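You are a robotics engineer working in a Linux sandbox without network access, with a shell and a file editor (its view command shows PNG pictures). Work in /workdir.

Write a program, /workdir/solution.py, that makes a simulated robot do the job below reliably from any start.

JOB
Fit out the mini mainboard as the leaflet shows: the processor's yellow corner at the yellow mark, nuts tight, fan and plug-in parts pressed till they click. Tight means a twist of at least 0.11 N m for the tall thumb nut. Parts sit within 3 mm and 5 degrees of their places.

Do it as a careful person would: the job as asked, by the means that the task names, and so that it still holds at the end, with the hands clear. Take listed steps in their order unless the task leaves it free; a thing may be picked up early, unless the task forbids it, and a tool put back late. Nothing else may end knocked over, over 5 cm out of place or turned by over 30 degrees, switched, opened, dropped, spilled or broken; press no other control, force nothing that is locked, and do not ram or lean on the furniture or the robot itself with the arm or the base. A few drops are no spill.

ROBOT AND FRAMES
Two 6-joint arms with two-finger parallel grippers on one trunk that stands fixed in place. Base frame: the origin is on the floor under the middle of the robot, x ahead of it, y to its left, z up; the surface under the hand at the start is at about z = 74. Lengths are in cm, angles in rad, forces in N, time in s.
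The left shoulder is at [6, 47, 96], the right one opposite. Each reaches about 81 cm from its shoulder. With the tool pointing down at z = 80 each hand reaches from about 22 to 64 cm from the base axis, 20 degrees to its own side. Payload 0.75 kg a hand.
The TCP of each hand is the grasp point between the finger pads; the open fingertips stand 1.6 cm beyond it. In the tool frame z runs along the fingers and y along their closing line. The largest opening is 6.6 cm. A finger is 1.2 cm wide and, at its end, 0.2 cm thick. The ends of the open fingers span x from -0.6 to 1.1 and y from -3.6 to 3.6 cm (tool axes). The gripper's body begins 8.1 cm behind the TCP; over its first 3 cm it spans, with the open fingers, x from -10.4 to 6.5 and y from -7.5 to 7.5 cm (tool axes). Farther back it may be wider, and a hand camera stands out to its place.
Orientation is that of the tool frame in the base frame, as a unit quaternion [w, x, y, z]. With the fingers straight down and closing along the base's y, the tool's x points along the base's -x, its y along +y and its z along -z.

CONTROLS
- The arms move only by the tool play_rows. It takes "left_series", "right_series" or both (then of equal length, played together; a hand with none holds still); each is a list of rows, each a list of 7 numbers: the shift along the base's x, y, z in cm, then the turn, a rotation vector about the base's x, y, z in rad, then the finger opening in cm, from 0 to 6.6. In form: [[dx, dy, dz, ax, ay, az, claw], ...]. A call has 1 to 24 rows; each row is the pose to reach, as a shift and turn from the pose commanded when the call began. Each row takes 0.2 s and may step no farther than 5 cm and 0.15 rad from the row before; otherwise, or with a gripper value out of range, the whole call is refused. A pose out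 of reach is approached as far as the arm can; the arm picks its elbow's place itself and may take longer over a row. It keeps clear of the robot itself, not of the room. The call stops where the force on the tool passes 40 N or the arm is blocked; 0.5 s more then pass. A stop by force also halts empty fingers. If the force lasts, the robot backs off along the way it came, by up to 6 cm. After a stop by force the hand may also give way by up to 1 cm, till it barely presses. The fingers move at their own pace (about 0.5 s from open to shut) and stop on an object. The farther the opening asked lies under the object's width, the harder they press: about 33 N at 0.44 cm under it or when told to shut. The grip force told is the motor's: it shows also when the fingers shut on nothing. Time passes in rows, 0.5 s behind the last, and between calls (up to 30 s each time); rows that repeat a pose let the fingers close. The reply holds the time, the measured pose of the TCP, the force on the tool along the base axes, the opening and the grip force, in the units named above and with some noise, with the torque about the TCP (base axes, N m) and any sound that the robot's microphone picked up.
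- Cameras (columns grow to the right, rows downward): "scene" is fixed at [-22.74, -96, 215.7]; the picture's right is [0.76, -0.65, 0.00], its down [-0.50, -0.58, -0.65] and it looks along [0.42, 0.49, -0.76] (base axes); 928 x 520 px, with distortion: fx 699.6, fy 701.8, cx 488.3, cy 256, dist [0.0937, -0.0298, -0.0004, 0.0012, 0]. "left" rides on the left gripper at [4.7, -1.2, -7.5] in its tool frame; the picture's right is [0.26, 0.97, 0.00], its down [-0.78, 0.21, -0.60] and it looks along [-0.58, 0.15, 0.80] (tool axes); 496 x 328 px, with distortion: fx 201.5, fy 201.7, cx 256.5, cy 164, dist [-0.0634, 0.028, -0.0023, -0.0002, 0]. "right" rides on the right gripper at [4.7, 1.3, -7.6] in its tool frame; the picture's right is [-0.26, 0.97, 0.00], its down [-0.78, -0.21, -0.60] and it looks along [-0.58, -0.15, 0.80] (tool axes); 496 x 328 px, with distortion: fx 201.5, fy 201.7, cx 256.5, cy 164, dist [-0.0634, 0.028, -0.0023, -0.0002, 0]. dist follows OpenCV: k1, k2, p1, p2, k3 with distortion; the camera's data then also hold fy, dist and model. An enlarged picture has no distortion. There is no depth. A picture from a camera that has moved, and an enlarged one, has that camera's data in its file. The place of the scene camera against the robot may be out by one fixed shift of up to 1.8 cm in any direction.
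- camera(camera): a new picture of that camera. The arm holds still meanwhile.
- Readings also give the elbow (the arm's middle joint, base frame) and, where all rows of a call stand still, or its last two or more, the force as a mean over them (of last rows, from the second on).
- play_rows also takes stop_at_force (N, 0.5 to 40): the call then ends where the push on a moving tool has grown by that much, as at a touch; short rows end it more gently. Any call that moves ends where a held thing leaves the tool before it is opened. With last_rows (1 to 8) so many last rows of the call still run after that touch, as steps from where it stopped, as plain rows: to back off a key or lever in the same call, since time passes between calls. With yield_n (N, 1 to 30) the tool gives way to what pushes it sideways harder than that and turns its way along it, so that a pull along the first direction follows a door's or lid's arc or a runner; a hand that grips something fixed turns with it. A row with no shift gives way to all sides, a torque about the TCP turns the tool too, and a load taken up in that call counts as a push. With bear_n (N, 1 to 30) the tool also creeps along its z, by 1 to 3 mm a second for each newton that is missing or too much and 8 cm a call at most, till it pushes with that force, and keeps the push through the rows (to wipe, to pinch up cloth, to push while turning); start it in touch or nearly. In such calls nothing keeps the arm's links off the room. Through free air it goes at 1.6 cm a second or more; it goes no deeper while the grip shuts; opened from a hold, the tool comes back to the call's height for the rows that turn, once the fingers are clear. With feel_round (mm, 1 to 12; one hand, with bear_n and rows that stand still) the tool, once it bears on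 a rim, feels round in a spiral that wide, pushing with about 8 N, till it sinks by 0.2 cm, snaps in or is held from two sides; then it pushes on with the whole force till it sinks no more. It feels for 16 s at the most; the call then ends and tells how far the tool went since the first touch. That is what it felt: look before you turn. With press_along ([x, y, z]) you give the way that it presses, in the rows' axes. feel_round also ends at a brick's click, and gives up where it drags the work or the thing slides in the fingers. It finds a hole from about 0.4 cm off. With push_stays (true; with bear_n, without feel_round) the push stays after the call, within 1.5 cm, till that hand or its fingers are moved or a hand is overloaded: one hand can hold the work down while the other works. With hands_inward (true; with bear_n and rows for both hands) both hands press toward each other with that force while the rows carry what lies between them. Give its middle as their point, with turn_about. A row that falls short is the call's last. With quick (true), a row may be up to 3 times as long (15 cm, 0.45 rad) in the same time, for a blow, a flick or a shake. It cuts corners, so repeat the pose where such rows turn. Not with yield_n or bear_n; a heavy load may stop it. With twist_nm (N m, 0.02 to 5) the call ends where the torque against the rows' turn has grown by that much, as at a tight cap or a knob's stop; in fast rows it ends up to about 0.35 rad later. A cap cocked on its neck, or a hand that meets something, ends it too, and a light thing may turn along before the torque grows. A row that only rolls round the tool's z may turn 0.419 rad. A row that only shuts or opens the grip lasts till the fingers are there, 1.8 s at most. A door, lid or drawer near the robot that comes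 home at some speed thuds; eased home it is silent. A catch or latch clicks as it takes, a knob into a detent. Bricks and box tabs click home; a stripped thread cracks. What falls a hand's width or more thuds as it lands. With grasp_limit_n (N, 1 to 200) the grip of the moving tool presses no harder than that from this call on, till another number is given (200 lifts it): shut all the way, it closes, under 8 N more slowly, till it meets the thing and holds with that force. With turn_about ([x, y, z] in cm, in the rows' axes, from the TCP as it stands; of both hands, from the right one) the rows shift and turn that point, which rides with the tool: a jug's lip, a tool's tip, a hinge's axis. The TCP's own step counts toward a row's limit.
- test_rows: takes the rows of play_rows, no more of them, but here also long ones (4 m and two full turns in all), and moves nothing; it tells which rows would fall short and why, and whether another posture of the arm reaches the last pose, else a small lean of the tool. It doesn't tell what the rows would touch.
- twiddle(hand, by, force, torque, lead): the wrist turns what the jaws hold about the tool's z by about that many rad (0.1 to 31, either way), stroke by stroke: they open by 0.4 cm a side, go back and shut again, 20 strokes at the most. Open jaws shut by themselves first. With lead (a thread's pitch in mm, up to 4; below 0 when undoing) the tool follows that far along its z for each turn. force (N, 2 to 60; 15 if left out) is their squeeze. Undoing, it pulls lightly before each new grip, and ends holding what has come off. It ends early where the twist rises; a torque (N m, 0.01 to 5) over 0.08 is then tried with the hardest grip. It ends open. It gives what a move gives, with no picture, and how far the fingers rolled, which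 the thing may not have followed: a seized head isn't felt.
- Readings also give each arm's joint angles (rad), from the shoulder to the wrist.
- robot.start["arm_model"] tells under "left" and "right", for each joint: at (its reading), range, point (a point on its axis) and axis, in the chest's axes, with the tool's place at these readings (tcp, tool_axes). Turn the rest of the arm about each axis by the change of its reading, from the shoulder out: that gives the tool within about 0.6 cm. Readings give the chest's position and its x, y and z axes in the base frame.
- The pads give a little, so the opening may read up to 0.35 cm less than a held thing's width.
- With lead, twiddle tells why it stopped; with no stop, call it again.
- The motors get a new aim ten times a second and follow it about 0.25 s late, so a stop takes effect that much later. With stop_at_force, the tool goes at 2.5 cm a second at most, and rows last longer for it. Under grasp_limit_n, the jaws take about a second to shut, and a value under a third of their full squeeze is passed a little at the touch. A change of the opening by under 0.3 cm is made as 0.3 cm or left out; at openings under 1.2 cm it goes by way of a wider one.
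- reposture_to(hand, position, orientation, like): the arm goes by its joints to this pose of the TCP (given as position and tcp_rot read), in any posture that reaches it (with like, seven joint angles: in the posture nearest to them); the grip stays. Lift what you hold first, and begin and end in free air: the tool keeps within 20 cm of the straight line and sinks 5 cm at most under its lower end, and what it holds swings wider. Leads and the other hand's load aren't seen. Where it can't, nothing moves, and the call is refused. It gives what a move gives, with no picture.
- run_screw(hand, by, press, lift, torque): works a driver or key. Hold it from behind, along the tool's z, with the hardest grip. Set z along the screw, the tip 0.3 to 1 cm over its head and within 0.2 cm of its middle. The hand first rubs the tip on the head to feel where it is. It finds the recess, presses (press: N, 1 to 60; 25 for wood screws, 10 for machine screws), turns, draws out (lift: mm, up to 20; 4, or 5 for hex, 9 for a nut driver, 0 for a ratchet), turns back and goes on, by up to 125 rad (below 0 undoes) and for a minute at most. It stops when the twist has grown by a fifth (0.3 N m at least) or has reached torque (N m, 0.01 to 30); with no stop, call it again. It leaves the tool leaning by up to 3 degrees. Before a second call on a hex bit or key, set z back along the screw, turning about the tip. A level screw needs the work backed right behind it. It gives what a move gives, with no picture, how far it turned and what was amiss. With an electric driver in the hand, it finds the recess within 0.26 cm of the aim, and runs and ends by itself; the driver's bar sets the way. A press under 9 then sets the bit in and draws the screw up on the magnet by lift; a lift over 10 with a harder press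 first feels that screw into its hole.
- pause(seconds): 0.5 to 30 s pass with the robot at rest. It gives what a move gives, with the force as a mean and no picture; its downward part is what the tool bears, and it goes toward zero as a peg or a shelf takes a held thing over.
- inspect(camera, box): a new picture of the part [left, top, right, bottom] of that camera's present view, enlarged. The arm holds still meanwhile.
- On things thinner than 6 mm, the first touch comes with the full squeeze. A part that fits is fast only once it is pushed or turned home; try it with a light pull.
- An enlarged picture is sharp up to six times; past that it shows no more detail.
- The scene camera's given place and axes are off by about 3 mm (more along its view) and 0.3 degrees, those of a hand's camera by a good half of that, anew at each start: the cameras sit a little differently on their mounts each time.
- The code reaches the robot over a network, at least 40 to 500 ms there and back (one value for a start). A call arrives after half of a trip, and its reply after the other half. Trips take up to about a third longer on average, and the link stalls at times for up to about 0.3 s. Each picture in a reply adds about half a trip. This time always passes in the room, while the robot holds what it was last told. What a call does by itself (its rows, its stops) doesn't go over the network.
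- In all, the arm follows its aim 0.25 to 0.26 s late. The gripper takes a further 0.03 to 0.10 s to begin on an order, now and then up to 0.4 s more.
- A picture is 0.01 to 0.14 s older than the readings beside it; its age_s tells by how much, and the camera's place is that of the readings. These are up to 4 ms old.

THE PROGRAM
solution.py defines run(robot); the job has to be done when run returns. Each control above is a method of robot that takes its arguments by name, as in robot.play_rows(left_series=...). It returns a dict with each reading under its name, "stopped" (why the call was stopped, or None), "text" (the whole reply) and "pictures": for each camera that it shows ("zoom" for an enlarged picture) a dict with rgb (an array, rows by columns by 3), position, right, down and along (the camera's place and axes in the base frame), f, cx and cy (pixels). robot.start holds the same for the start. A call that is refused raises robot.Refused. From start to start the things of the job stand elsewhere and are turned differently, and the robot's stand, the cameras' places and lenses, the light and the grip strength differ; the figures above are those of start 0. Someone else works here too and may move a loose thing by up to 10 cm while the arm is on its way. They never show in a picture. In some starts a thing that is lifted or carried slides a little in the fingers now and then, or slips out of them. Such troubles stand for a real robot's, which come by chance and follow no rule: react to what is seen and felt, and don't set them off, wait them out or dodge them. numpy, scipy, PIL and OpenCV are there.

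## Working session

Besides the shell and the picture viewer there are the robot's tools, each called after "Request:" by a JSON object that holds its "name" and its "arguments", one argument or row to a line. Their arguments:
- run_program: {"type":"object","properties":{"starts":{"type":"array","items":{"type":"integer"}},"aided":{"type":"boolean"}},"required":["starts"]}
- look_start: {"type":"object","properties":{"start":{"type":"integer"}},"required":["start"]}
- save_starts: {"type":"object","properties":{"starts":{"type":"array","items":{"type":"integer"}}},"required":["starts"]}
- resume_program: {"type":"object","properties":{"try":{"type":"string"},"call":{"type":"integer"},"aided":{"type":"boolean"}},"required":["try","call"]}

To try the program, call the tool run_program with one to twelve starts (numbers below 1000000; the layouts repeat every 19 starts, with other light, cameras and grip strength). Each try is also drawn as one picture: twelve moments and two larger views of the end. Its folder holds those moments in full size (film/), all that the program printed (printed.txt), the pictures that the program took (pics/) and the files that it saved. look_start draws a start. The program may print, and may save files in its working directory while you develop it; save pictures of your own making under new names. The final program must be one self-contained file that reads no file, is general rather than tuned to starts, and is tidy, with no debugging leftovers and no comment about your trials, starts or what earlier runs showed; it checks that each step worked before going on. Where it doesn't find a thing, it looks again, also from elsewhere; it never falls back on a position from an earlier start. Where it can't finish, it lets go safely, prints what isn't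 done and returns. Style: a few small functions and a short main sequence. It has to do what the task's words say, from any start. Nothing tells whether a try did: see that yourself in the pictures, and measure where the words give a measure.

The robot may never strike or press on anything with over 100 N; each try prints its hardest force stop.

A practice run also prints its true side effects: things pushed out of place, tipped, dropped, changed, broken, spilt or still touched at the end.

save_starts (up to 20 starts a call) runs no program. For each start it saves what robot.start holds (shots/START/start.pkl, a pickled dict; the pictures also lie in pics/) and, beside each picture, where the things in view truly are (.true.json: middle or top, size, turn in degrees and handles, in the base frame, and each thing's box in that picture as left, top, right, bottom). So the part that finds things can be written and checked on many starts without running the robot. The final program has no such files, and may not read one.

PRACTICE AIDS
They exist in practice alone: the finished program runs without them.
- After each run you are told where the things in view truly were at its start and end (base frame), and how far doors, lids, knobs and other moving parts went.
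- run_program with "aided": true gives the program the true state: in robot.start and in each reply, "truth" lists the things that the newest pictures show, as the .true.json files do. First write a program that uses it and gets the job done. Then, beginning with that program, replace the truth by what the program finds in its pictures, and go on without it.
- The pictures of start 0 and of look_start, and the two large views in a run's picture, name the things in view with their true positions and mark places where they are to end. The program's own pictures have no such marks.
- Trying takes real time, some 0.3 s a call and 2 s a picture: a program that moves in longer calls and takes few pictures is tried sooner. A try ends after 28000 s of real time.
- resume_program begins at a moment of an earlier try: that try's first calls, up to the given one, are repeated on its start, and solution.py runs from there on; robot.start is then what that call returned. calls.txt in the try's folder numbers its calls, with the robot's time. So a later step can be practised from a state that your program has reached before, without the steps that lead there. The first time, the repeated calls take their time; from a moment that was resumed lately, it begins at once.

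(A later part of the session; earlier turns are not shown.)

```bash
cd /workdir; cat src/5_* src/6_* src/7_*
```

```text
CELL = .4
UP, SIDE = np.zeros(3), Y * np.pi / 2
LIES = {  # turn, height, count and fold of the turns about the vertical; easy kinds and usual ways to lie come first
    'memory': [(UP, .6, 18, 2), (SIDE, 0, 36, 1)], 'peg rack': [(UP, 0, 24, 2)], 'memory rack': [(UP, 0, 16, 2)],
    'drive': [(UP, 0, 16, 2)], 'radio': [(UP, 0, 12, 2)], 'fan': [(UP, 0, 6, 4)], 'cooler': [(UP, 0, 16, 2)],
    'stand': [(UP, 0, 6, 4)], 'processor': [(UP, 0, 24, 1)], 'heat sink': [(UP, 0, 12, 2)],
    'spacer': [(UP, 0, 1, 1), (SIDE, 0, 6, 2)], 'nut': [(SIDE, 0, 20, 1), (UP, 0, 1, 1), (2 * SIDE, 0, 1, 1)]}
RACKS = {'memory': .6, 'processor': 1.4, 'nut': .74}  # how high parts rest on their racks
HINTS = {('memory', 'memory rack'): [pose((x, 0, -.6)) for x in (-2.1, 2.1)],
         ('stand', 'processor'): pose(Z * 1.4) @ turns(4), ('peg rack', 'nut'): [pose((0, y, .74)) for y in PEGS]}


class Relief:
    """The heights of a scene on a fine grid: as they are, and widened by each of the margins."""
    ORIGIN, STEP, MARGINS = np.array([-10, -90]), .2, np.array([0, .2, .6, 1.2])

    def __init__(self, scene, floor=TABLE):
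        self.heights = np.full((4, 550, 900), floor, np.float32)
        for solids, T in scene:
            for solid in solids:
                self.paint(solid, T)
        for k, cells in enumerate(np.rint(self.MARGINS / self.STEP).astype(int)):
            disc = cv2.getStructuringElement(cv2.MORPH_ELLIPSE, (2 * cells + 1,) * 2)
            self.heights[k] = cv2.dilate(self.heights[0], disc) + max(0, self.MARGINS[k] - .2)

    def cells(self, points):
        cell = np.rint((points[..., :2] - self.ORIGIN) / self.STEP).astype(int)
        return np.moveaxis(np.clip(cell, 0, np.array(self.heights.shape[1:]) - 1), -1, 0)

    def paint(self, solid, T):
        rows, columns = (np.arange(c.min(), c.max() + 1) for c in self.cells(apply(T, solid.corners)))
        normals = solid.planes[:, :3] @ T[:3, :3].T
        beyond = (grid(rows, columns) * self.STEP + self.ORIGIN) @ normals[:, :2].T + solid.planes[:, 3] - normals @ T[:3, 3]
        up = normals[:, 2] > -1e-6
        z = (.05 - beyond) / np.where(up, np.maximum(normals[:, 2], 1e-6), normals[:, 2])
        top, patch = z[..., up].min(-1), (0, *np.ix_(rows, columns))
        self.heights[patch] = np.maximum(self.heights[patch], (top - .05) * (top > z[..., ~up].max(-1)))

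    def at(self, points, margin=0):
        return self.heights[(margin, *self.cells(points))]

    def depth(self, poses, points, margins):
        """For each pose, how far the deepest of the points lies within things, or within its margin about them."""
        depths = [[]]
        for first in range(0, len(poses), 500):
            placed = points @ poses[first:first + 500, :3, :3].transpose(0, 2, 1) + poses[first:first + 500, None, :3, 3]
            depths.append((self.at(placed, margins) - placed[..., 2]).max(1))
        return np.concatenate(depths)


class Backdrop:
    """Knows where a view differs from the things that have been found so far."""

    def __init__(self, view, scene):
        self.view, self.shape = view, tuple((view.size[::-1] + 2) // 3)
        self.pixels = grid(*map(np.arange, self.shape)).reshape(-1, 2)[:, ::-1] * 3.
        self.far, self.expected = np.full(len(self.pixels), np.inf), np.full((len(self.pixels), 3), np.nan)
        self.add([*scene, *view.covers])
        bare = (self.expected == 1).all(1)
        if bare.sum() > 500:
            view.rgb /= np.median(view.rgb[::3, ::3].reshape(-1, 3)[bare], 0)
        light = np.log(view.rgb.mean(2) + .15)
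        ripple = cv2.GaussianBlur(light, (0, 0), .7) - cv2.GaussianBlur(light, (0, 0), 2)
        self.rough = cv2.GaussianBlur(ripple ** 2, (0, 0), 1.5)[::3, ::3].ravel() / .06 ** 2
        self.seen = cv2.GaussianBlur(view.rgb, (0, 0), .7)[::3, ::3].reshape(-1, 3)
        self.seen[view.glare[::3, ::3].ravel()] = np.nan

    def add(self, scene):
        for solids, T in scene:
            if len(solids) < 3 or self.view.shows(corners(solids, T)).any():
                far, colour, _ = trace(self.view, self.pixels, [(solids, T)])
                nearer = far < self.far
                self.far[nearer], self.expected[nearer] = far[nearer], colour[nearer]

    def seek(self, solids, glare=.4):
        """Rates each pixel by how much better the colours of a thing would explain it."""
        palette = {shade for s in solids if s.colour
                   for shade in (s.colour, s.sides or s.colour, tuple(np.minimum(np.add(s.colour, glare), 1.5)))}
        striking = self.rough + (np.maximum(self.seen.mean(1) - 1.2, 0) / .25) ** 2
        odd = np.minimum(mismatch(self.seen, self.expected) + striking * (self.expected == 1).all(1), 1)
        some = odd > .15
        miss = np.min([mismatch(self.seen[some], np.array(colour)) for colour in palette], 0)
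        self.gain = np.where(np.isnan(odd), np.nan, -.3)
        self.gain[some] = odd[some] - np.minimum(1.5 * miss, 1.1) - .25


def vote(backdrops, points):
    """The mean rating of the points over all views that show them; sharp views count most."""
    total, count = np.zeros(points.shape[:-1]), np.full(points.shape[:-1], 8.)
    for b in backdrops:
        shown = b.view.shows(points)
        column, row = np.rint(b.view.project(points[shown]) / 3).astype(int).T
        cell, distance = row * b.shape[1] + column, np.linalg.norm(points[shown] - b.view.T[:3, 3], axis=1)
        weight = (np.isfinite(b.gain[cell]) & (distance < b.far[cell] + 1)) * (b.view.f / distance) ** 3
        total[shown] += np.nan_to_num(b.gain[cell]) * weight
        count[shown] += weight
    return total / count


def resting(solids, turn=(0, 0, 0), height=0):
    """The pose of a thing that is turned like this and has its middle over the origin."""
    T = pose(turn=turn)
    return shifted(T, [*-middle(solids, T)[:2], height - corners(solids, T)[:, 2].min()])


def guesses(backdrops, solids, rests, seed):
    """Slides a thing's silhouette about the seed in each of the given poses. Gives the likeliest ones."""
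    view = max((b.view for b in backdrops), key=lambda v: v.sharpness(seed[None])[0])
    size = np.ptp(corners(solids), axis=0).max()
    steps = np.linspace(-1, 1, 11) * (.8 + .2 * size)
    shifts = grid(steps, steps, [0]).reshape(-1, 1, 3)
    disc = CHANCE.uniform(-.75, .75, (1200, 2)) * size * view.f / np.linalg.norm(seed - view.T[:3, 3])
    found = []
    for rest in rests:
        T = shifted(rest, seed * (1, 1, 0) + Z * TABLE)
        pixels = view.project(middle(solids, T)) + disc
        far, colour, _ = trace(view, pixels, [(solids, T)])
        hit = np.flatnonzero(np.isfinite(colour[:, 0]))
        if len(hit):
            points = view.T[:3, 3] + view.rays(pixels[hit[:70]]) * far[hit[:70], None]
            worth = vote(backdrops, points + shifts).mean(1) * len(hit)
            found.append((worth.max(), shifted(T, shifts[worth.argmax(), 0])))
    return [T for worth, T in sorted(found, key=lambda f: -f[0]) if worth > 0][:3]


def doubt_of(kind, T, shift, height):
    """How far a thing that rests at about this pose may be off it. Nuts lie at a slant."""
    solids, slant = SHAPES[kind], .2 if kind == 'nut' else .01
    return spread_about(T, pose(middle(solids, T)), (shift, shift, height + slant), (slant, slant, .1))


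def bedded(kind, T):
    """The pose near T in which a thing rests flat on the bench, or on its rack."""
    solids, axis = SHAPES[kind], T[:3, 2]
    flat = unit(axis * ((0, 0, 1) if abs(axis[2]) > .7 else (1, 1, 0)))
    T = pose(middle(solids, T), np.cross(axis, flat)) @ shifted(T, -middle(solids, T))
    height = corners(solids, T)[:, 2].min() - TABLE
    return shifted(T, Z * (min(0, RACKS.get(kind, 0), key=lambda floor: abs(floor - height)) - height))


def fit_loose(kind, T, shift, views, scene):
    """Fits a loose thing freely and as resting flat. The latter is preferred, since one camera tells little of depth."""
    T, share = fit(SHAPES[kind], T, doubt_of(kind, T, shift, .25), views, scene, 4)
    flat = bedded(kind, T)
    doubt = spread_about(flat, pose(middle(SHAPES[kind], flat)), (.2, .2, .06), (.01, .01, .03))
    flat, flat_share = fit(SHAPES[kind], flat, doubt, views, scene, 4)
    return (flat, flat_share) if flat_share > share - .07 else (T, share)


def refined(views, kind, T, scene):
    """Fits a thing in the views from the place that shows most of it, and if that fails, from the next best."""
    points, places, tries = corners(SHAPES[kind], T), {}, [(T, 0)]
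    points = points[np.r_[points.argmin(0), points.argmax(0)]]
    for view in views:
        if view.shows(points).any():
            places.setdefault(view.place, []).append(view)
    for together in sorted(places.values(), key=lambda some: -np.max([v.sharpness(points) for v in some], 0).sum())[:2]:
        if tries[-1][1] < .7:
            tries.append(fit(SHAPES[kind], T, doubt_of(kind, T, .4, .1), together, scene, 5))
    return max(tries, key=lambda t: t[1])


def find(backdrops, kind, area, scene, hints=()):
    """Looks for one more thing of a kind, first at the hinted poses. Gives its pose and how sure that is."""
    solids, views, relief = SHAPES[kind], [b.view for b in backdrops], Relief(scene)
    size = np.sort(np.ptp(corners(solids), axis=0))
    for b in backdrops:
        b.seek(solids)
    points = area + Z * middle(solids, resting(solids, *LIES[kind][0][:2]))[2]
    points[..., 2] += np.minimum(relief.at(area) - TABLE, 1.4) * (size[2] < 6)
    heat = cv2.GaussianBlur(np.maximum(vote(backdrops, points), 0), (0, 0), size[1] * .3 / CELL)
    tries = [(None, 0)]

    def consider(T, handicap=0.):
        T, share = refined(views, kind, T, scene)
        buried = relief.at(middle(solids, T), 1) > middle(solids, T)[2] + .3
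        tries.append((T, share - handicap - .5 * buried))

    for T in hints:
        if vote(backdrops, middle(solids, T)[None]) > -.1:
            consider(T)
    for _ in range(6):
        seed = points.reshape(-1, 3)[heat.argmax()]
        if heat.max() < .05 or max(share for _, share in tries) > .75:
            break
        heat[np.linalg.norm(points - seed, axis=-1) < .6 * size[2] + .5] = 0
        near = [b for b in backdrops if b.view.shows(around(seed, size[2] * .3)).any()]
        support = np.median(relief.at(around(seed, 1), 1)) - TABLE
        for number, (turn, height, count, fold) in enumerate(LIES[kind]):
            for floor in {height, max(height, support * (.3 < support < 7))}:
                for T in guesses(near, solids, turns(count, fold) @ resting(solids, turn, floor), seed):
                    consider(T, .2 * (number > 0))
    return max(tries, key=lambda t: t[1])


def find_table(views):
    """The pose of the middle of the bench's front edge: the one that has grey within its edges and none outside."""
    origin, step = np.array([10, -80]), .25
    area = grid(np.arange(origin[0], 90, step), np.arange(origin[1], 80, step), [TABLE])[:, :, 0]
    total, count = 0, 1e-6
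    for view in views:
        pixels = view.project(area)
        shown = view.inside(pixels, 2) & (pixels[..., 1] < .4 * view.size[1])
        total, count = total + shown * np.exp(-2 * mismatch(view.colours(pixels), np.ones(3))), count + shown
    grey = np.where(count > .5, total / count, .5)
    edge = np.array([(0, y, 1, 0) for y in np.linspace(-47, 47, 30)]
                    + [(x, side * TABLE_HALF, 0, -side) for x in np.linspace(2, 20, 10) for side in (-1, 1)])
    places, tries = grid(np.arange(15, 45, step), np.arange(-22, 22, step)).reshape(-1, 1, 2), []
    for yaw in np.linspace(-.05, .05, 11):
        worth = 0
        for inward in (-2, -.5, .5, 2):
            probes = places + (edge[:, :2] + inward * edge[:, 2:]) @ spin(Z, yaw)[:2, :2].T
            worth += np.sign(inward) * grey[tuple(np.rint((probes - origin) / step).astype(int).T)].mean(0)
        tries.append((pose((*places[worth.argmax(), 0], TABLE), Z * yaw), worth.max()))
    return max(tries, key=lambda t: t[1])[0]
OUTLOOKS = [(20, .15), (27, .2), (33, .28), (38, .42), (42, .6)]  # x, lean
BOARD_VIEWS = [(0, .2, 27), (.7, .1, 24), (-.7, .1, 24), (-.5, .3, 20), (.4, .3, 20), (0, 0, 19), (1.3, -.1, 21),
               (-1.3, -.1, 21)]  # turn, lean, distance


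def outlook(hand, number, aside=(0, 0, 0)):
    x, lean = OUTLOOKS[number]
    return upright(np.add([x, 30 * hand.sign, 108], aside), 0, lean) @ pose(turn=Z * .26 * hand.sign)


def aimed(hand, target, turn, lean, distance):
    """A tool pose, well over the bench and within reach, from which the camera sees the target beyond the fingers."""
    yaw = hand.bearing(target)
    eye = upright((0, 0, 0), yaw + turn, lean) @ hand.mount
    T = upright(target - unit(eye[:3, 2] - .3 * eye[:3, 1]) * distance - eye[:3, 3], yaw + turn, lean)
    T[2, 3] = max(T[2, 3], TABLE + 10)
    while hand.joints(T)[1] > 1.05:
        T = shifted(T, -spin(Z, yaw) @ X)
    return T


def bench_grey(view, white):
    pixels = view.rgb.reshape(-1, 3) * white
    grey = (np.ptp(pixels, axis=1) < .22 * pixels.max(1)) & (pixels.max(1) > 80) & (pixels.max(1) < 215)
    return np.median(pixels[grey], 0)


def fit_mount(hand):
    """Finds the camera's true place on the gripper from the fingers, at three openings. Tells whether it did."""
    views, sky = [], ([box(0, 0, 900, 900, 30, 31, (1, 1, 1), (1, 1, 1))], np.eye(4))
    for opening in (1.5, 4, OPEN):
        hand.grip(opening)
        view = hand.look(apply(hand.pose, np.array([[0, y, z] for y in (-4.2, 4.2) for z in (-2.5, 2.5)])))
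        view.T, view.covers, view.shape = hand.given_mount, [], finger_shape(hand.width)
        views.append(view)
    T, share = fit(None, np.eye(4), np.array([.2, .2, .2, .004, .004, .004]), views, [sky], rounds=4)
    hand.mount = inv(T) @ hand.given_mount
    return share > .6


def greenest(view):
    area = grid(np.arange(26, 60, CELL), np.arange(-28, 28, CELL), [TABLE + 1.4])[:, :, 0]
    backdrop = Backdrop(view, [BENCH])
    backdrop.seek([box(0, 0, 1, 1, 0, 1, GREEN)], glare=0)
    heat = cv2.GaussianBlur(np.maximum(vote([backdrop], area), 0), (0, 0), 5 / CELL, borderType=cv2.BORDER_CONSTANT)
    return area.reshape(-1, 3)[heat.argmax()]


def board_in(view, tool, parts=()):
    """Tries the board, with the parts on it, in every turn at the greenest place of a view."""
    solids, centre = [*BOARD, *parts], levelled(pose(greenest(view)), TABLE)
    tries = []
    for turn in turns(16):
        T = centre @ turn
        doubt = np.hstack([spread_about(T, tool, .5, .03), np.diag([1., 1., 0, 0, 0, .12])[:, [0, 1, 5]]])
        tries.append(fit(solids, T, doubt, [view], [BENCH], 4))
    T = max(tries, key=lambda t: t[1])[0]
    tries = [fit(solids, T @ turn, spread_about(T @ turn, T, .4, .03), [view], [BENCH], 4) for turn in turns(4)]
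    return max(tries, key=lambda t: t[1])


def locate_board(hand, parts=()):
    """Looks for the board from afar and then from near by."""
    for number in (1, 2, 0):
        hand.swing(outlook(hand, number))
        centre = greenest(hand.snap())
        hand.swing(aimed(hand, centre, *BOARD_VIEWS[0]))
        T, share = board_in(hand.look(around(centre, 17)), hand.pose, parts)
        if share > .55:
            return T
    raise Setback("the board wasn't found")


def fit_offsets(hands, sightings, board):
    """Finds the joint offsets of the arms and the board's pose that explain all sightings of the board."""
    def place(x):
        return nudged(levelled(board, TABLE), np.r_[x[0], x[1], 0, 0, 0, x[2]])

    def misfit(x):
        rows = [x[:3] / (5, 5, .2), x[3:] / .04]
        for hand, q, seen in sightings:
            tool = forward(hand.side, q + x[3:].reshape(-1, 6)[hands.index(hand)])
            rows.append(offset(tool, place(x) @ inv(seen)) / (.06, .06, .06, .004, .004, .004))
        return np.concatenate(rows)

    x = least_squares(misfit, np.zeros(3 + 6 * len(hands)), loss='soft_l1', f_scale=3).x
    for hand, offsets in zip(hands, x[3:].reshape(-1, 6)):
        hand.offsets = offsets
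    return place(x)


def calibrate(hands):
    """Learns the cameras' colours and mounts, and the arms' offsets from views of the board. Gives the board's pose."""
    for hand in hands:
        hand.swing(hand.home)
    sightings = []
    for hand in hands:
        for number in (1, 2, 3):
            hand.swing(outlook(hand, number))
            hand.white = bench_grey(hand.snap((.3, 0), .4), hand.white)
            if fit_mount(hand):
                break
        board = locate_board(hand)
        for count, place in enumerate(BOARD_VIEWS):
            if count:
                hand.swing(aimed(hand, board[:3, 3] + Z, *place))
            view = hand.look(corners(BOARD[:1], board))
            T, share = fit(BOARD, board, spread_about(board, hand.pose, *((.9, .05), (.4, .02))[count > 2]), [view], [BENCH], 6)
            sightings += [(hand, hand.q, inv(hand.pose) @ T)] * int(share > .55)
            board = fit_offsets(hands, sightings, board)
        hand.swing(hand.home)
        if sum(seer is hand for seer, *_ in sightings) < 5:
            raise Setback(f"the {hand.side} arm couldn't be calibrated")
    return board
TILES = [((0, 0), 1), ((0, 0), .4), ((.3, 0), .4), ((.6, 0), .4)]


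class Thing:
    """A part or a rack. `T` is its pose on the bench, or in the tool while it is held, or on the board once it is there."""

    def __init__(self, kind, T):
        self.kind, self.solids, self.T = kind, SHAPES[kind], T
        self.width, self.hold, self.origin, self.fast = 0, None, None, False


class World:
    """What is known about the bench."""

    def __init__(self, robot):
        self.hands = [Hand(robot, side) for side in SHOULDERS]
        self.board = self.table = None
        self.fixed, self.loose, self.mounted, self.due = [], [], [], []
        self.board_lost, self.thing_lost, self.setbacks = False, True, 0

    def other(self, hand):
        return self.hands[hand is self.hands[0]]

    def parts(self, board, but=None):
        return [(thing.solids, board @ thing.T) for thing in self.mounted if thing is not but]

    def scene(self, but=None):
        return [*self.fixed, (BOARD, self.board), *self.parts(self.board, but),
                *((thing.solids, thing.T) for thing in self.loose if thing is not but)]


def register(world, hand, views, start=None):
    """The board's pose as these views from one place show it, and the share of its edges found."""
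    board = levelled(world.board, TABLE) if start is None else start
    doubt = spread_about(board, hand.pose, *((.4, .015) if start is None else (.1, .006)))
    return fit(BOARD, board, doubt, views, [(BENCH[0], board), *world.parts(board)], 5 if start is None else 3)


def overlook(world, hand, aside):
    """Views of one hand's half of the bench. Those that show the board are set right by it."""
    views = []
    hand.grip(1.2)
    for number in range(len(OUTLOOKS)):
        travel(world, hand, outlook(hand, number, aside))
        new = [hand.snap(*tile) for tile in TILES]
        board, share = register(world, hand, new)
        for view in new if share > .6 else ():
            right = levelled(world.board, TABLE) @ inv(board)
            view.T, view.covers = right @ view.T, [(solids, right @ T) for solids, T in view.covers]
        views += new
    travel(world, hand, hand.home)
    return views


def furnish(world, views):
    """Finds the bench's edges and the leaflet on its stand."""
    world.table = find_table(views[::len(TILES)])
    leaflet = world.table @ pose(X * 30.2)
    for doubt, some in (((1.5, 2.5, 0, 0, 0, .03), views[::len(TILES)]), ((.5, .5, 0, 0, 0, .01), views)):
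        leaflet, _ = fit(SHAPES['leaflet'], leaflet, np.array(doubt), some, [BENCH], 5)
    world.fixed = [([box(TABLE_DEPTH / 2, 0, TABLE_DEPTH / 2 - 1.2, TABLE_HALF - 1.2, -2, -.3, (1, 1, 1))], world.table),
                   ([box(TABLE_DEPTH + 3, 0, 3, 90, 0, 80)], world.table), (hidden(SHAPES['leaflet'], .4), leaflet)]


def take_stock(world, views):
    """Finds the racks and all parts that aren't on the board yet."""
    before, world.loose = world.loose, []
    backdrops = [Backdrop(view, world.scene()) for view in views]
    area = apply(world.table, grid(np.arange(0, TABLE_DEPTH, CELL), np.arange(-TABLE_HALF, TABLE_HALF, CELL), [0])[:, :, 0])
    kinds = [step.kind for step in world.due if step not in world.mounted] + ['memory rack', 'peg rack', 'stand']
    for kind in sorted(kinds, key=list(LIES).index):
        hints = [thing.T for thing in before if thing.kind == kind]
        hints += [thing.T @ hint for thing in world.loose for hint in HINTS.get((thing.kind, kind), ())]
        T, share = find(backdrops, kind, area, world.scene(), hints)
        if share > .38:
            world.loose.append(Thing(kind, T))
            for backdrop in backdrops:
                backdrop.add([(SHAPES[kind], T)])


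def survey(world):
    aside = CHANCE.uniform(-2, 2, 3) * bool(world.fixed)
    views = [view for hand in world.hands for view in overlook(world, hand, aside)]
    if not world.fixed:
        furnish(world, views)
    take_stock(world, views)
    world.thing_lost = False
```

```bash
cd /workdir; cat src/8_* src/9_*
```

```text
Hold = namedtuple('Hold', 'frame width half_across half_high leans cost rough', defaults=(0, False))
Part = namedtuple('Part', 'fold holds rim inside free rest clicks')
LEANS, ALL_ROUND = np.linspace(-.96, .96, 13), np.linspace(-np.pi, np.pi, 40, endpoint=False)


def hold(yaw, width, low, high, half_across=9., leans=LEANS, along=0):
    """A band on two opposite faces of a part within which the fingertips may lie."""
    frame = pose(turn=Z * yaw) @ pose((along, 0, (low + high) / 2))
    return Hold(frame, width, half_across, (high - low) / 2, leans, .15 * abs(along))


def square_holds(width, low, high):
    return [hold(0, width, low, high), hold(np.pi / 2, width, low, high)]


SKEW_HOLDS = [Hold(pose((along, 0, .8), X * .26), 2.38, 9, .3, LEANS, 1, True) for along in (-2, 0, 2)]  # for more reach
PARTS = {  # heights over the seat: a miss lands at `rim`, a hit gets below `inside`, is let go at `free` and stays below `rest`
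    'processor': Part(1, square_holds(3.16, .28, .58), .19, .1, 0, .04, False),
    'heat sink': Part(2, square_holds(2.6, .55, 1.69), .25, .19, 0, .17, True),
    'drive': Part(2, [hold(0, 2.2, .55, 1.2, along=along) for along in (0, 2)] + SKEW_HOLDS, .25, .19, 0, .17, True),
    'radio': Part(2, [hold(0, 2.8, .35, .6), hold(np.pi / 2, 1.6, .35, .6)], .25, .19, 0, .17, True),
    'spacer': Part(24, [hold(0, 1.23, .3, 1.2, .55, ALL_ROUND)], 2.6, 2.3, 1.5, .1, False),
    'cooler': Part(2, square_holds(5.48, 1.7, 2.79), 1.4, 1.1, .2, .1, False),
    'nut': Part(24, [hold(0, 1.97, 1.95, 3.45, .7, ALL_ROUND), Hold(pose(Z * 1.65, X * np.pi / 2), 3.3, .55, .5, [0])],
                1.24, 1.05, .65, .8, False),
    'fan': Part(4, [hold(0, 5, .45, 1.2)], .23, .18, 0, .17, True),
    'memory': Part(2, [hold(np.pi / 2, .68, 1.9, 3.2, along=along) for along in (0, 2, 4)], .51, .41, 0, .37, True)}
PLAY = .9  # how much wider than a part the fingers open
NUT_OPENING, PITCH = 3.1, .07


def grasp(hold, lean, flip=0):
    """The tool's pose in a part's frame, with the fingertips as deep in the hold as they may go."""
    c, s = abs(np.cos(lean)) + 1e-9, abs(np.sin(lean)) + 1e-9
    depth = min((hold.half_across - c / 2) / s, (hold.half_high - s / 2) / c)
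    return hold.frame @ upright((0, 0, 0), 0, lean) @ pose(Z * (depth - TIP), Z * flip) @ inv(FINGERS)


def gripper_points(opening):
    """Points on the gripper in the tool frame, each with the number of the margin that it should keep."""
    depths = TIP - np.array([0, .4, .9, 1.5, 2.2, 3, 4, 5.1, 6, 6.8])
    half, inner, outer = (np.interp(-depths, -FINGER_LEVELS[:, 0], FINGER_LEVELS[:, k]) for k in (1, 2, 3))
    fingers = [np.c_[u * half, side * (y + opening / 2), depths]
               for u in np.linspace(-1, 1, 5) for y in (inner, outer) for side in (-1, 1)]
    body = [grid(*(np.linspace(a, b, int((b - a) / 2.6) + 2) for a, b in zip(*solid.corners[[0, -1]]))).reshape(-1, 3)
            for solid in GRIPPER]
    points = np.vstack([apply(FINGERS, np.vstack(fingers)), *body])
    return points, 1 + (points[:, 2] < -1) + (points[:, 2] < -5.5)


def strain(hand, poses):
    """How awkward each tool pose is for the arm; infinite where it is out of reach."""
    q = np.array([hand.joints(shifted(poses, Z * up)) for up in (0, 5)])
    within = ((q > (-2.5, -1.5, .35, -2.4, .25, -2.9)) & (q < (2.5, 1.19, 2.9, 2.4, 2.05, 2.9))).all((0, 2))
    return np.where(within, np.maximum(q[0, :, 1] - .8, 0) * .5 + .05 * q[0, :, 3] ** 2 + .01 * q[0, :, 5] ** 2, np.inf)


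def crowding(relief, poses, opening):
    """How near the gripper comes to things in each tool pose; infinite where it would be well within them."""
    points, margins = gripper_points(opening)
    within, near = relief.depth(poses, points, 0), relief.depth(poses, points, margins)
    return np.where(within < 1, np.clip(near, 0, 1) + 8 * np.maximum(within, 0), np.inf)


def tilt(poses):
    return np.arccos(np.clip(-poses[..., 2, 2], -1, 1))


def costs(hands, relief, poses, opening, care):
    """The cost of each tool pose for each hand. `care` weighs a leaning tool."""
    total = np.full((len(hands), len(poses)), np.inf)
    some = np.flatnonzero((tilt(poses) < 1) & (np.abs(poses[:, 2, 1]) < .4))
    total[:, some] = [strain(hand, poses[some]) for hand in hands]
    some = np.flatnonzero(np.isfinite(total).any(0))
    total[:, some] += care[some] * tilt(poses[some]) ** 2 + 4 * poses[some, 2, 1] ** 2 + crowding(relief, poses[some], opening)
    return total


def free_places(world, relief, step):
    """Poses on clear spots of the bench in which a part can be put down to be taken anew. Memory would fall over."""
    solids, fold = step.solids, PARTS[step.kind].fold
    rests = np.array([*turns(24 // fold, fold) @ resting(solids), *turns(12)[:12 * (fold > 4)] @ resting(solids, SIDE)])
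    radius = np.linalg.norm(corners(solids, rests[-1])[:, :2], axis=1).max()
    spots = apply(world.table, grid(np.arange(radius + 2, 32, 1.5), np.arange(-42, 42, 1.5), [0]).reshape(-1, 3))
    places = np.array([shifted(rests, spot) for spot in spots])
    clear = relief.depth(places.reshape(-1, 4, 4), cloud(solids, .4), 3).reshape(len(spots), -1) < 1.45
    remoteness = np.linalg.norm((spots - [30, 0, TABLE]) * (1.5, 1, 0), axis=1) - 12 * clear.mean(1) + 999 * ~clear.any(1)
    chosen = []
    for _ in range(10 * (step.kind != 'memory')):
        best = remoteness.argmin()
        chosen += list(places[best, clear[best]])
        remoteness[np.linalg.norm(spots - spots[best], axis=1) < 6] = np.inf
    return chosen


class Route:
    """The cheapest way to bring a part to its seat: by one grasp, or by several with stops on the bench between them."""
    STOP = .7

    def __init__(self, world, step):
        self.world, part = world, PARTS[step.kind]
        self.relief, self.twins = Relief(world.scene()), turns(part.fold)
        self.grasps = [(np.array([grasp(hold, lean, flip) for lean in hold.leans for flip in (0, np.pi)]), hold)
                       for hold in part.holds]
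        seat = shifted(levelled(world.board, TABLE) @ step.T, Z * part.free)
        self.places = np.array([seat, *free_places(world, self.relief, step)])
        self.is_seat = np.arange(len(self.places)) == 0
        cost = self.rate(self.relief, self.places, self.grasps, self.is_seat).min(2)
        self.after_place = np.where(self.is_seat, 0, np.inf)
        for _ in range(4):
            self.after_grasp = (cost + self.after_place[:, None]).min(1)
            self.after_place[1:] = (cost + self.after_grasp[:, None]).min((0, 2))[1:] + self.STOP

    def rate(self, relief, places, grasps, is_seat):
        """Costs by hand, place, twin of the part's pose there, and grasp."""
        rated = []
        for poses, hold in grasps:
            tools = places[:, None, None] @ self.twins[:, None] @ poses
            seated = np.repeat(is_seat, tools[0].size // 16)
            cost = costs(self.world.hands, relief, tools.reshape(-1, 4, 4), hold.width + PLAY, 1 + seated) + hold.cost
            cost[:, seated & hold.rough] = np.inf
            rated.append(cost.reshape(-1, *tools.shape[:3]))
        return np.concatenate(rated, -1)

    def take(self, thing):
        """The cost, the hand, the tool's pose in the part's frame and the hold of the best grasp on a loose part."""
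        relief = Relief(self.world.scene(thing), min(TABLE, corners(thing.solids, thing.T)[:, 2].min()))
        tools = self.twins[:, None] @ np.concatenate([poses for poses, _ in self.grasps])
        cost = self.rate(relief, thing.T[None], self.grasps, [False])[:, 0] + self.after_grasp[:, None]
        cost += [.1 * np.minimum(angle(hand.pose, thing.T @ tools) * 8, 2) for hand in self.world.hands]
        cost += np.random.default_rng(self.world.setbacks).uniform(0, .15 * self.world.setbacks, cost.shape[::2])[:, None]
        hand, twin, number = np.unravel_index(cost.argmin(), cost.shape)
        holds = [hold for poses, hold in self.grasps for _ in poses]
        return cost.min(), self.world.hands[hand], tools[twin, number], holds[number]

    def put(self, hand):
        """Whether the held part can go to its seat now, and the pose in which it is best let go."""
        cost = self.rate(self.relief, self.places, [(inv(hand.held.T)[None], hand.held.hold)], self.is_seat)
        cost = cost[self.world.hands.index(hand), ..., 0] + self.after_place[:, None]
        if np.isinf(cost.min()):
            return False, hand.held.origin
        place, twin = np.unravel_index(cost.argmin(), cost.shape)
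        return place == 0, self.places[place] @ self.twins[twin]


def best_press(world, step):
    """The hand and the tool's pose, in the part's frame, with which the shut fingers press on the middle of its top."""
    tools, top = [], corners(step.solids)[:, 2].max()
    for yaw in np.arange(8) * np.pi / 4 if step.kind != 'memory' else (-np.pi / 2, np.pi / 2):
        for lean in LEANS[1:-1]:
            T = upright((0, 0, 0), yaw, lean)
            tools.append(shifted(T, Z * top - apply(T, np.array([.5 * np.sign(round(lean, 2)), 0, TIP]))) @ inv(FINGERS))
    poses = world.board @ step.T @ np.array(tools)
    cost = costs(world.hands, Relief(world.scene(step)), poses, 0, np.full(len(poses), 2))
    cost += [.1 * angle(hand.pose, poses) for hand in world.hands]
    hand, number = np.unravel_index(cost.argmin(), cost.shape)
    if np.isinf(cost.min()):
        raise Setback(f"the {step.kind} can't be pressed")
    return world.hands[hand], tools[number]


def best_stroke(world, step):
    """The hand and the row of tool poses, in the nut's frame, that turn it farthest with the least lean."""
    relief, best = Relief(world.scene(step)), (-np.inf, None, None)
    for lean in np.linspace(-.8, .8, 17):
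        tools = turns(48)[::-1] @ grasp(hold(0, 0, 2.45, 3.3), lean)
        poses = world.board @ step.T @ tools
        for hand, cost in zip(world.hands, costs(world.hands, relief, poses, NUT_OPENING, np.zeros(len(poses)))):
            q = hand.joints(poses)
            smooth = (cost < .9) & (np.roll(cost, -1) < .9) & (np.abs(np.roll(q, -1, 0) - q).max(1) < .35)
            lengths = [np.argmin([*np.roll(smooth, -first), False]) for first in range(len(poses))]
            worth = min(max(lengths), 22) / 22 - abs(lean) - .05 * (lean < 0) - .3 * cost[np.argmax(lengths)]
            if max(lengths) > 3 and worth > best[0]:
                best = worth, hand, np.roll(tools, -np.argmax(lengths), 0)[:max(lengths) + 1]
    if best[1] is None:
        raise Setback("the nut can't be turned")
    return best[1:]
def between(hand, A, B, step):
    """Joint angles, one set a row, that lead from one tool pose to another."""
    start, end = hand.joints(A), hand.joints(B)
    rows = max(np.linalg.norm(A[:3, 3] - B[:3, 3]) / step, np.abs(end - start).max() / .135, angle(A, B) / .135)
    return list(np.linspace(start, end, int(rows) + 2)[1:])


def travel(world, hand, T):
    """Moves to a pose: straight up, across where the gripper and its load clear everything, and straight down."""
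    points, relief, start = gripper_points(hand.opening)[0], Relief(world.scene()), hand.true(hand.wanted)
    if hand.held:
        points = np.vstack([points, apply(hand.held.T, cloud(hand.held.solids))])
    ways = []
    for extra, vias in (0, []), (3, []), (7, []), (3, [hand.home]), (10, [hand.home]):
        up, down = (shifted(end, Z * (np.clip(relief.depth(end[None], points, 3)[0] + 1.2, 0, 12) + extra)) for end in (start, T))
        across = [q for A, B in zip([up, *vias], [*vias, down]) for q in between(hand, A, B, 3.5)]
        ways.append((max(relief.depth(hand.true(np.array(across)), points, 3).max(), -.5), up, across, down))
    _, up, across, down = min(ways, key=lambda way: way[0])
    hand.trim = np.zeros(6)
    hand.play([*between(hand, start, up, 1.8), hand.joints(up), *across, hand.joints(down), *between(hand, down, T, 1.5)])


def park(world, hand):
    if np.linalg.norm(hand.pose[:3, 3] - hand.home[:3, 3]) > 3:
        travel(world, hand, hand.home)


def approach(world, hand, T):
    """Brings one hand to a pose over the board and the other to where it can watch."""
    watcher = world.other(hand)
    if np.linalg.norm(hand.pose[:3, 3] - T[:3, 3]) > 12:
        park(world, watcher)
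    travel(world, hand, T)
    post = aimed(watcher, T[:3, 3] * (1, 1, 0) + Z * (TABLE + 2), 0, .6, 38)
    if np.linalg.norm(watcher.pose[:3, 3] - post[:3, 3]) > 3:
        travel(world, watcher, post)


def yellowness(views, T):
    """How yellow the views are where the processor's yellow corner would be."""
    spot = apply(T, np.array([[-1., -1, .58], [-1.2, -.7, .58], [-.7, -1.2, .58]]))
    seen = [view.colours(view.project(spot)[None])[0][view.sharpness(spot) > 0] for view in views]
    red, green, blue = np.log(np.vstack(seen + [np.ones((1, 3))]) + .05).mean(0)
    return (red + green) / 2 - blue


def identify(world, thing, T, views):
    """Fits a loose part in close views, and settles the quarter turns that its outline leaves open."""
    scene, count = world.scene(thing), {'processor': 4, 'heat sink': 2, 'cooler': 2}.get(thing.kind, 1)
    tries = [fit_loose(thing.kind, T @ turn, .2, views, scene) for turn in turns(4)[:count]]
    return max(tries, key=lambda t: t[1] + 3 * (thing.kind == 'processor' and yellowness(views, t[0])))


def review(world, hand, thing):
    """Looks at a loose part and its neighbours from close by, and corrects their poses. Gives the views."""
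    centre = middle(thing.solids, thing.T)
    views = [hand.look(around(centre, 11))]
    board, share = register(world, hand, views)
    world.board = board if share > .6 else world.board
    for other in world.loose:
        if other is not thing and np.linalg.norm(corners(other.solids, other.T) - centre, axis=1).min() < 8:
            T, share = fit_loose(other.kind, other.T, .3, views, world.scene(other))
            other.T = T if share > .6 else other.T
    T, share = fit(thing.solids, thing.T, doubt_of(thing.kind, thing.T, .5, .4), views, world.scene(thing), 5)
    for searched in (False, True):
        if share > .45:
            views[1:] = [hand.look(corners(hidden(thing.solids, .6), T))]
            T, share = identify(world, thing, T, views)
        if share > .55:
            thing.T = T
            return views
        if not searched:
            area = grid(*[np.arange(-12, 12, CELL)] * 2, [0])[:, :, 0] + (*centre[:2], TABLE)
            T, share = find([Backdrop(views[0], world.scene(thing))], thing.kind, area, world.scene(thing))
    world.thing_lost = True
    raise Setback(f"the {thing.kind} isn't where it was seen")


def hover(world, step):
    """Brings a hand over the handiest part for a step, and plans the grasp on what it sees from there."""
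    route, things = Route(world, step), [thing for thing in world.loose if thing.kind == step.kind]
    if not things:
        world.thing_lost = True
        raise Setback(f'no {step.kind} was found')
    thing = min(things, key=lambda thing: route.take(thing)[0])
    looked = None
    for _ in range(5):
        cost, hand, tool, thing.hold = route.take(thing)
        T = thing.T @ tool
        if np.isinf(cost):
            break
        if looked is hand and angle(T, hand.pose) < .3 and np.linalg.norm(T[:3, 3] - hand.pose[:3, 3]) < 9:
            return hand, thing, tool, views
        park(world, world.other(hand))
        travel(world, hand, shifted(T, 3.5 * Z - 3.5 * T[:3, 2]))
        hand.grip(thing.hold.width + 3)
        looked, views = hand, review(world, hand, thing)
    raise Setback(f'no way was found to take the {step.kind}')


def fetch(world, step):
    """Takes a part for a step, and lifts it."""
    hand, thing, tool, views = hover(world, step)
    width = thing.hold.width
    hand.grip(width + PLAY)
    tips = apply(thing.T @ tool @ FINGERS, Z * TIP)[2]
    above = corners(thing.solids, thing.T)[:, 2].max() - tips + 1.1
    hand.go(shifted(thing.T @ tool, Z * max(above, 4)))
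    hand.settle(shifted(thing.T @ tool, Z * above), .2)
    views.append(hand.look(corners(hidden(thing.solids, .4), thing.T)))
    T, share = fit_loose(thing.kind, thing.T, .15, views[1:], world.scene(thing))
    if share < .4:
        raise Setback(f'the {thing.kind} has moved')
    thing.T = thing.origin = T
    for higher in (0, .15):
        hand.grip(width + PLAY)
        if np.abs(hand.settle(shifted(T @ tool, Z * higher), .09)).max() > .4:
            raise Setback(f"the fingers didn't get down to the {thing.kind}")
        in_tool = inv(hand.pose) @ T
        hand.grip(0)
        if hand.width < width + .1:
            break
    if not -.38 < hand.width - width < .1:
        raise Setback(f"the {thing.kind} wasn't gripped as planned")
    world.loose.remove(thing)
    hand.held, thing.T, thing.width = thing, shifted(in_tool, -Y * apply(in_tool, middle(thing.solids))[1]), hand.width
    hand.go(shifted(hand.pose, Z * 4), .8)
    return hand


def fit_held(world, hand, views):
    """Corrects the pose of the held part, which may have slid or tilted between the fingers."""
    thing, T = hand.held, hand.pose @ hand.held.T
    doubt = spread_about(T, hand.pose @ pose(Z * 1.2), (.22, .06, .22), (.015, .07, .02))
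    T, share = fit(thing.solids, T, doubt, views, [(BENCH[0], world.board), *world.scene()], 5)
    if share < .35:
        raise Setback(f"the {thing.kind} wasn't seen in the fingers")
    thing.T = inv(hand.pose) @ T


def let_go(hand):
    """Opens the fingers with no side load on them and draws them up. Gives the part, with its pose on the bench."""
    hand.push(-2 * Z)
    thing, hand.held = hand.held, None
    thing.T = hand.pose @ thing.T
    hand.grip(thing.width + PLAY)
    hand.go(shifted(hand.pose, Z * 4), .8)
    return thing


def lay_down(world, hand, place):
    """Sets the held part down on a free spot of the bench."""
    park(world, world.other(hand))
    travel(world, hand, shifted(place @ inv(hand.held.T), Z * 2))
    if not hand.held.hold.rough:
        fit_held(world, hand, [hand.look(corners(hidden(hand.held.solids, .5), hand.pose @ hand.held.T))])
    T = place @ inv(hand.held.T)
    hand.settle(shifted(T, Z * 1), .15)
    hand.go(shifted(T, Z * -.45), .2)
    world.loose.append(let_go(hand))
```

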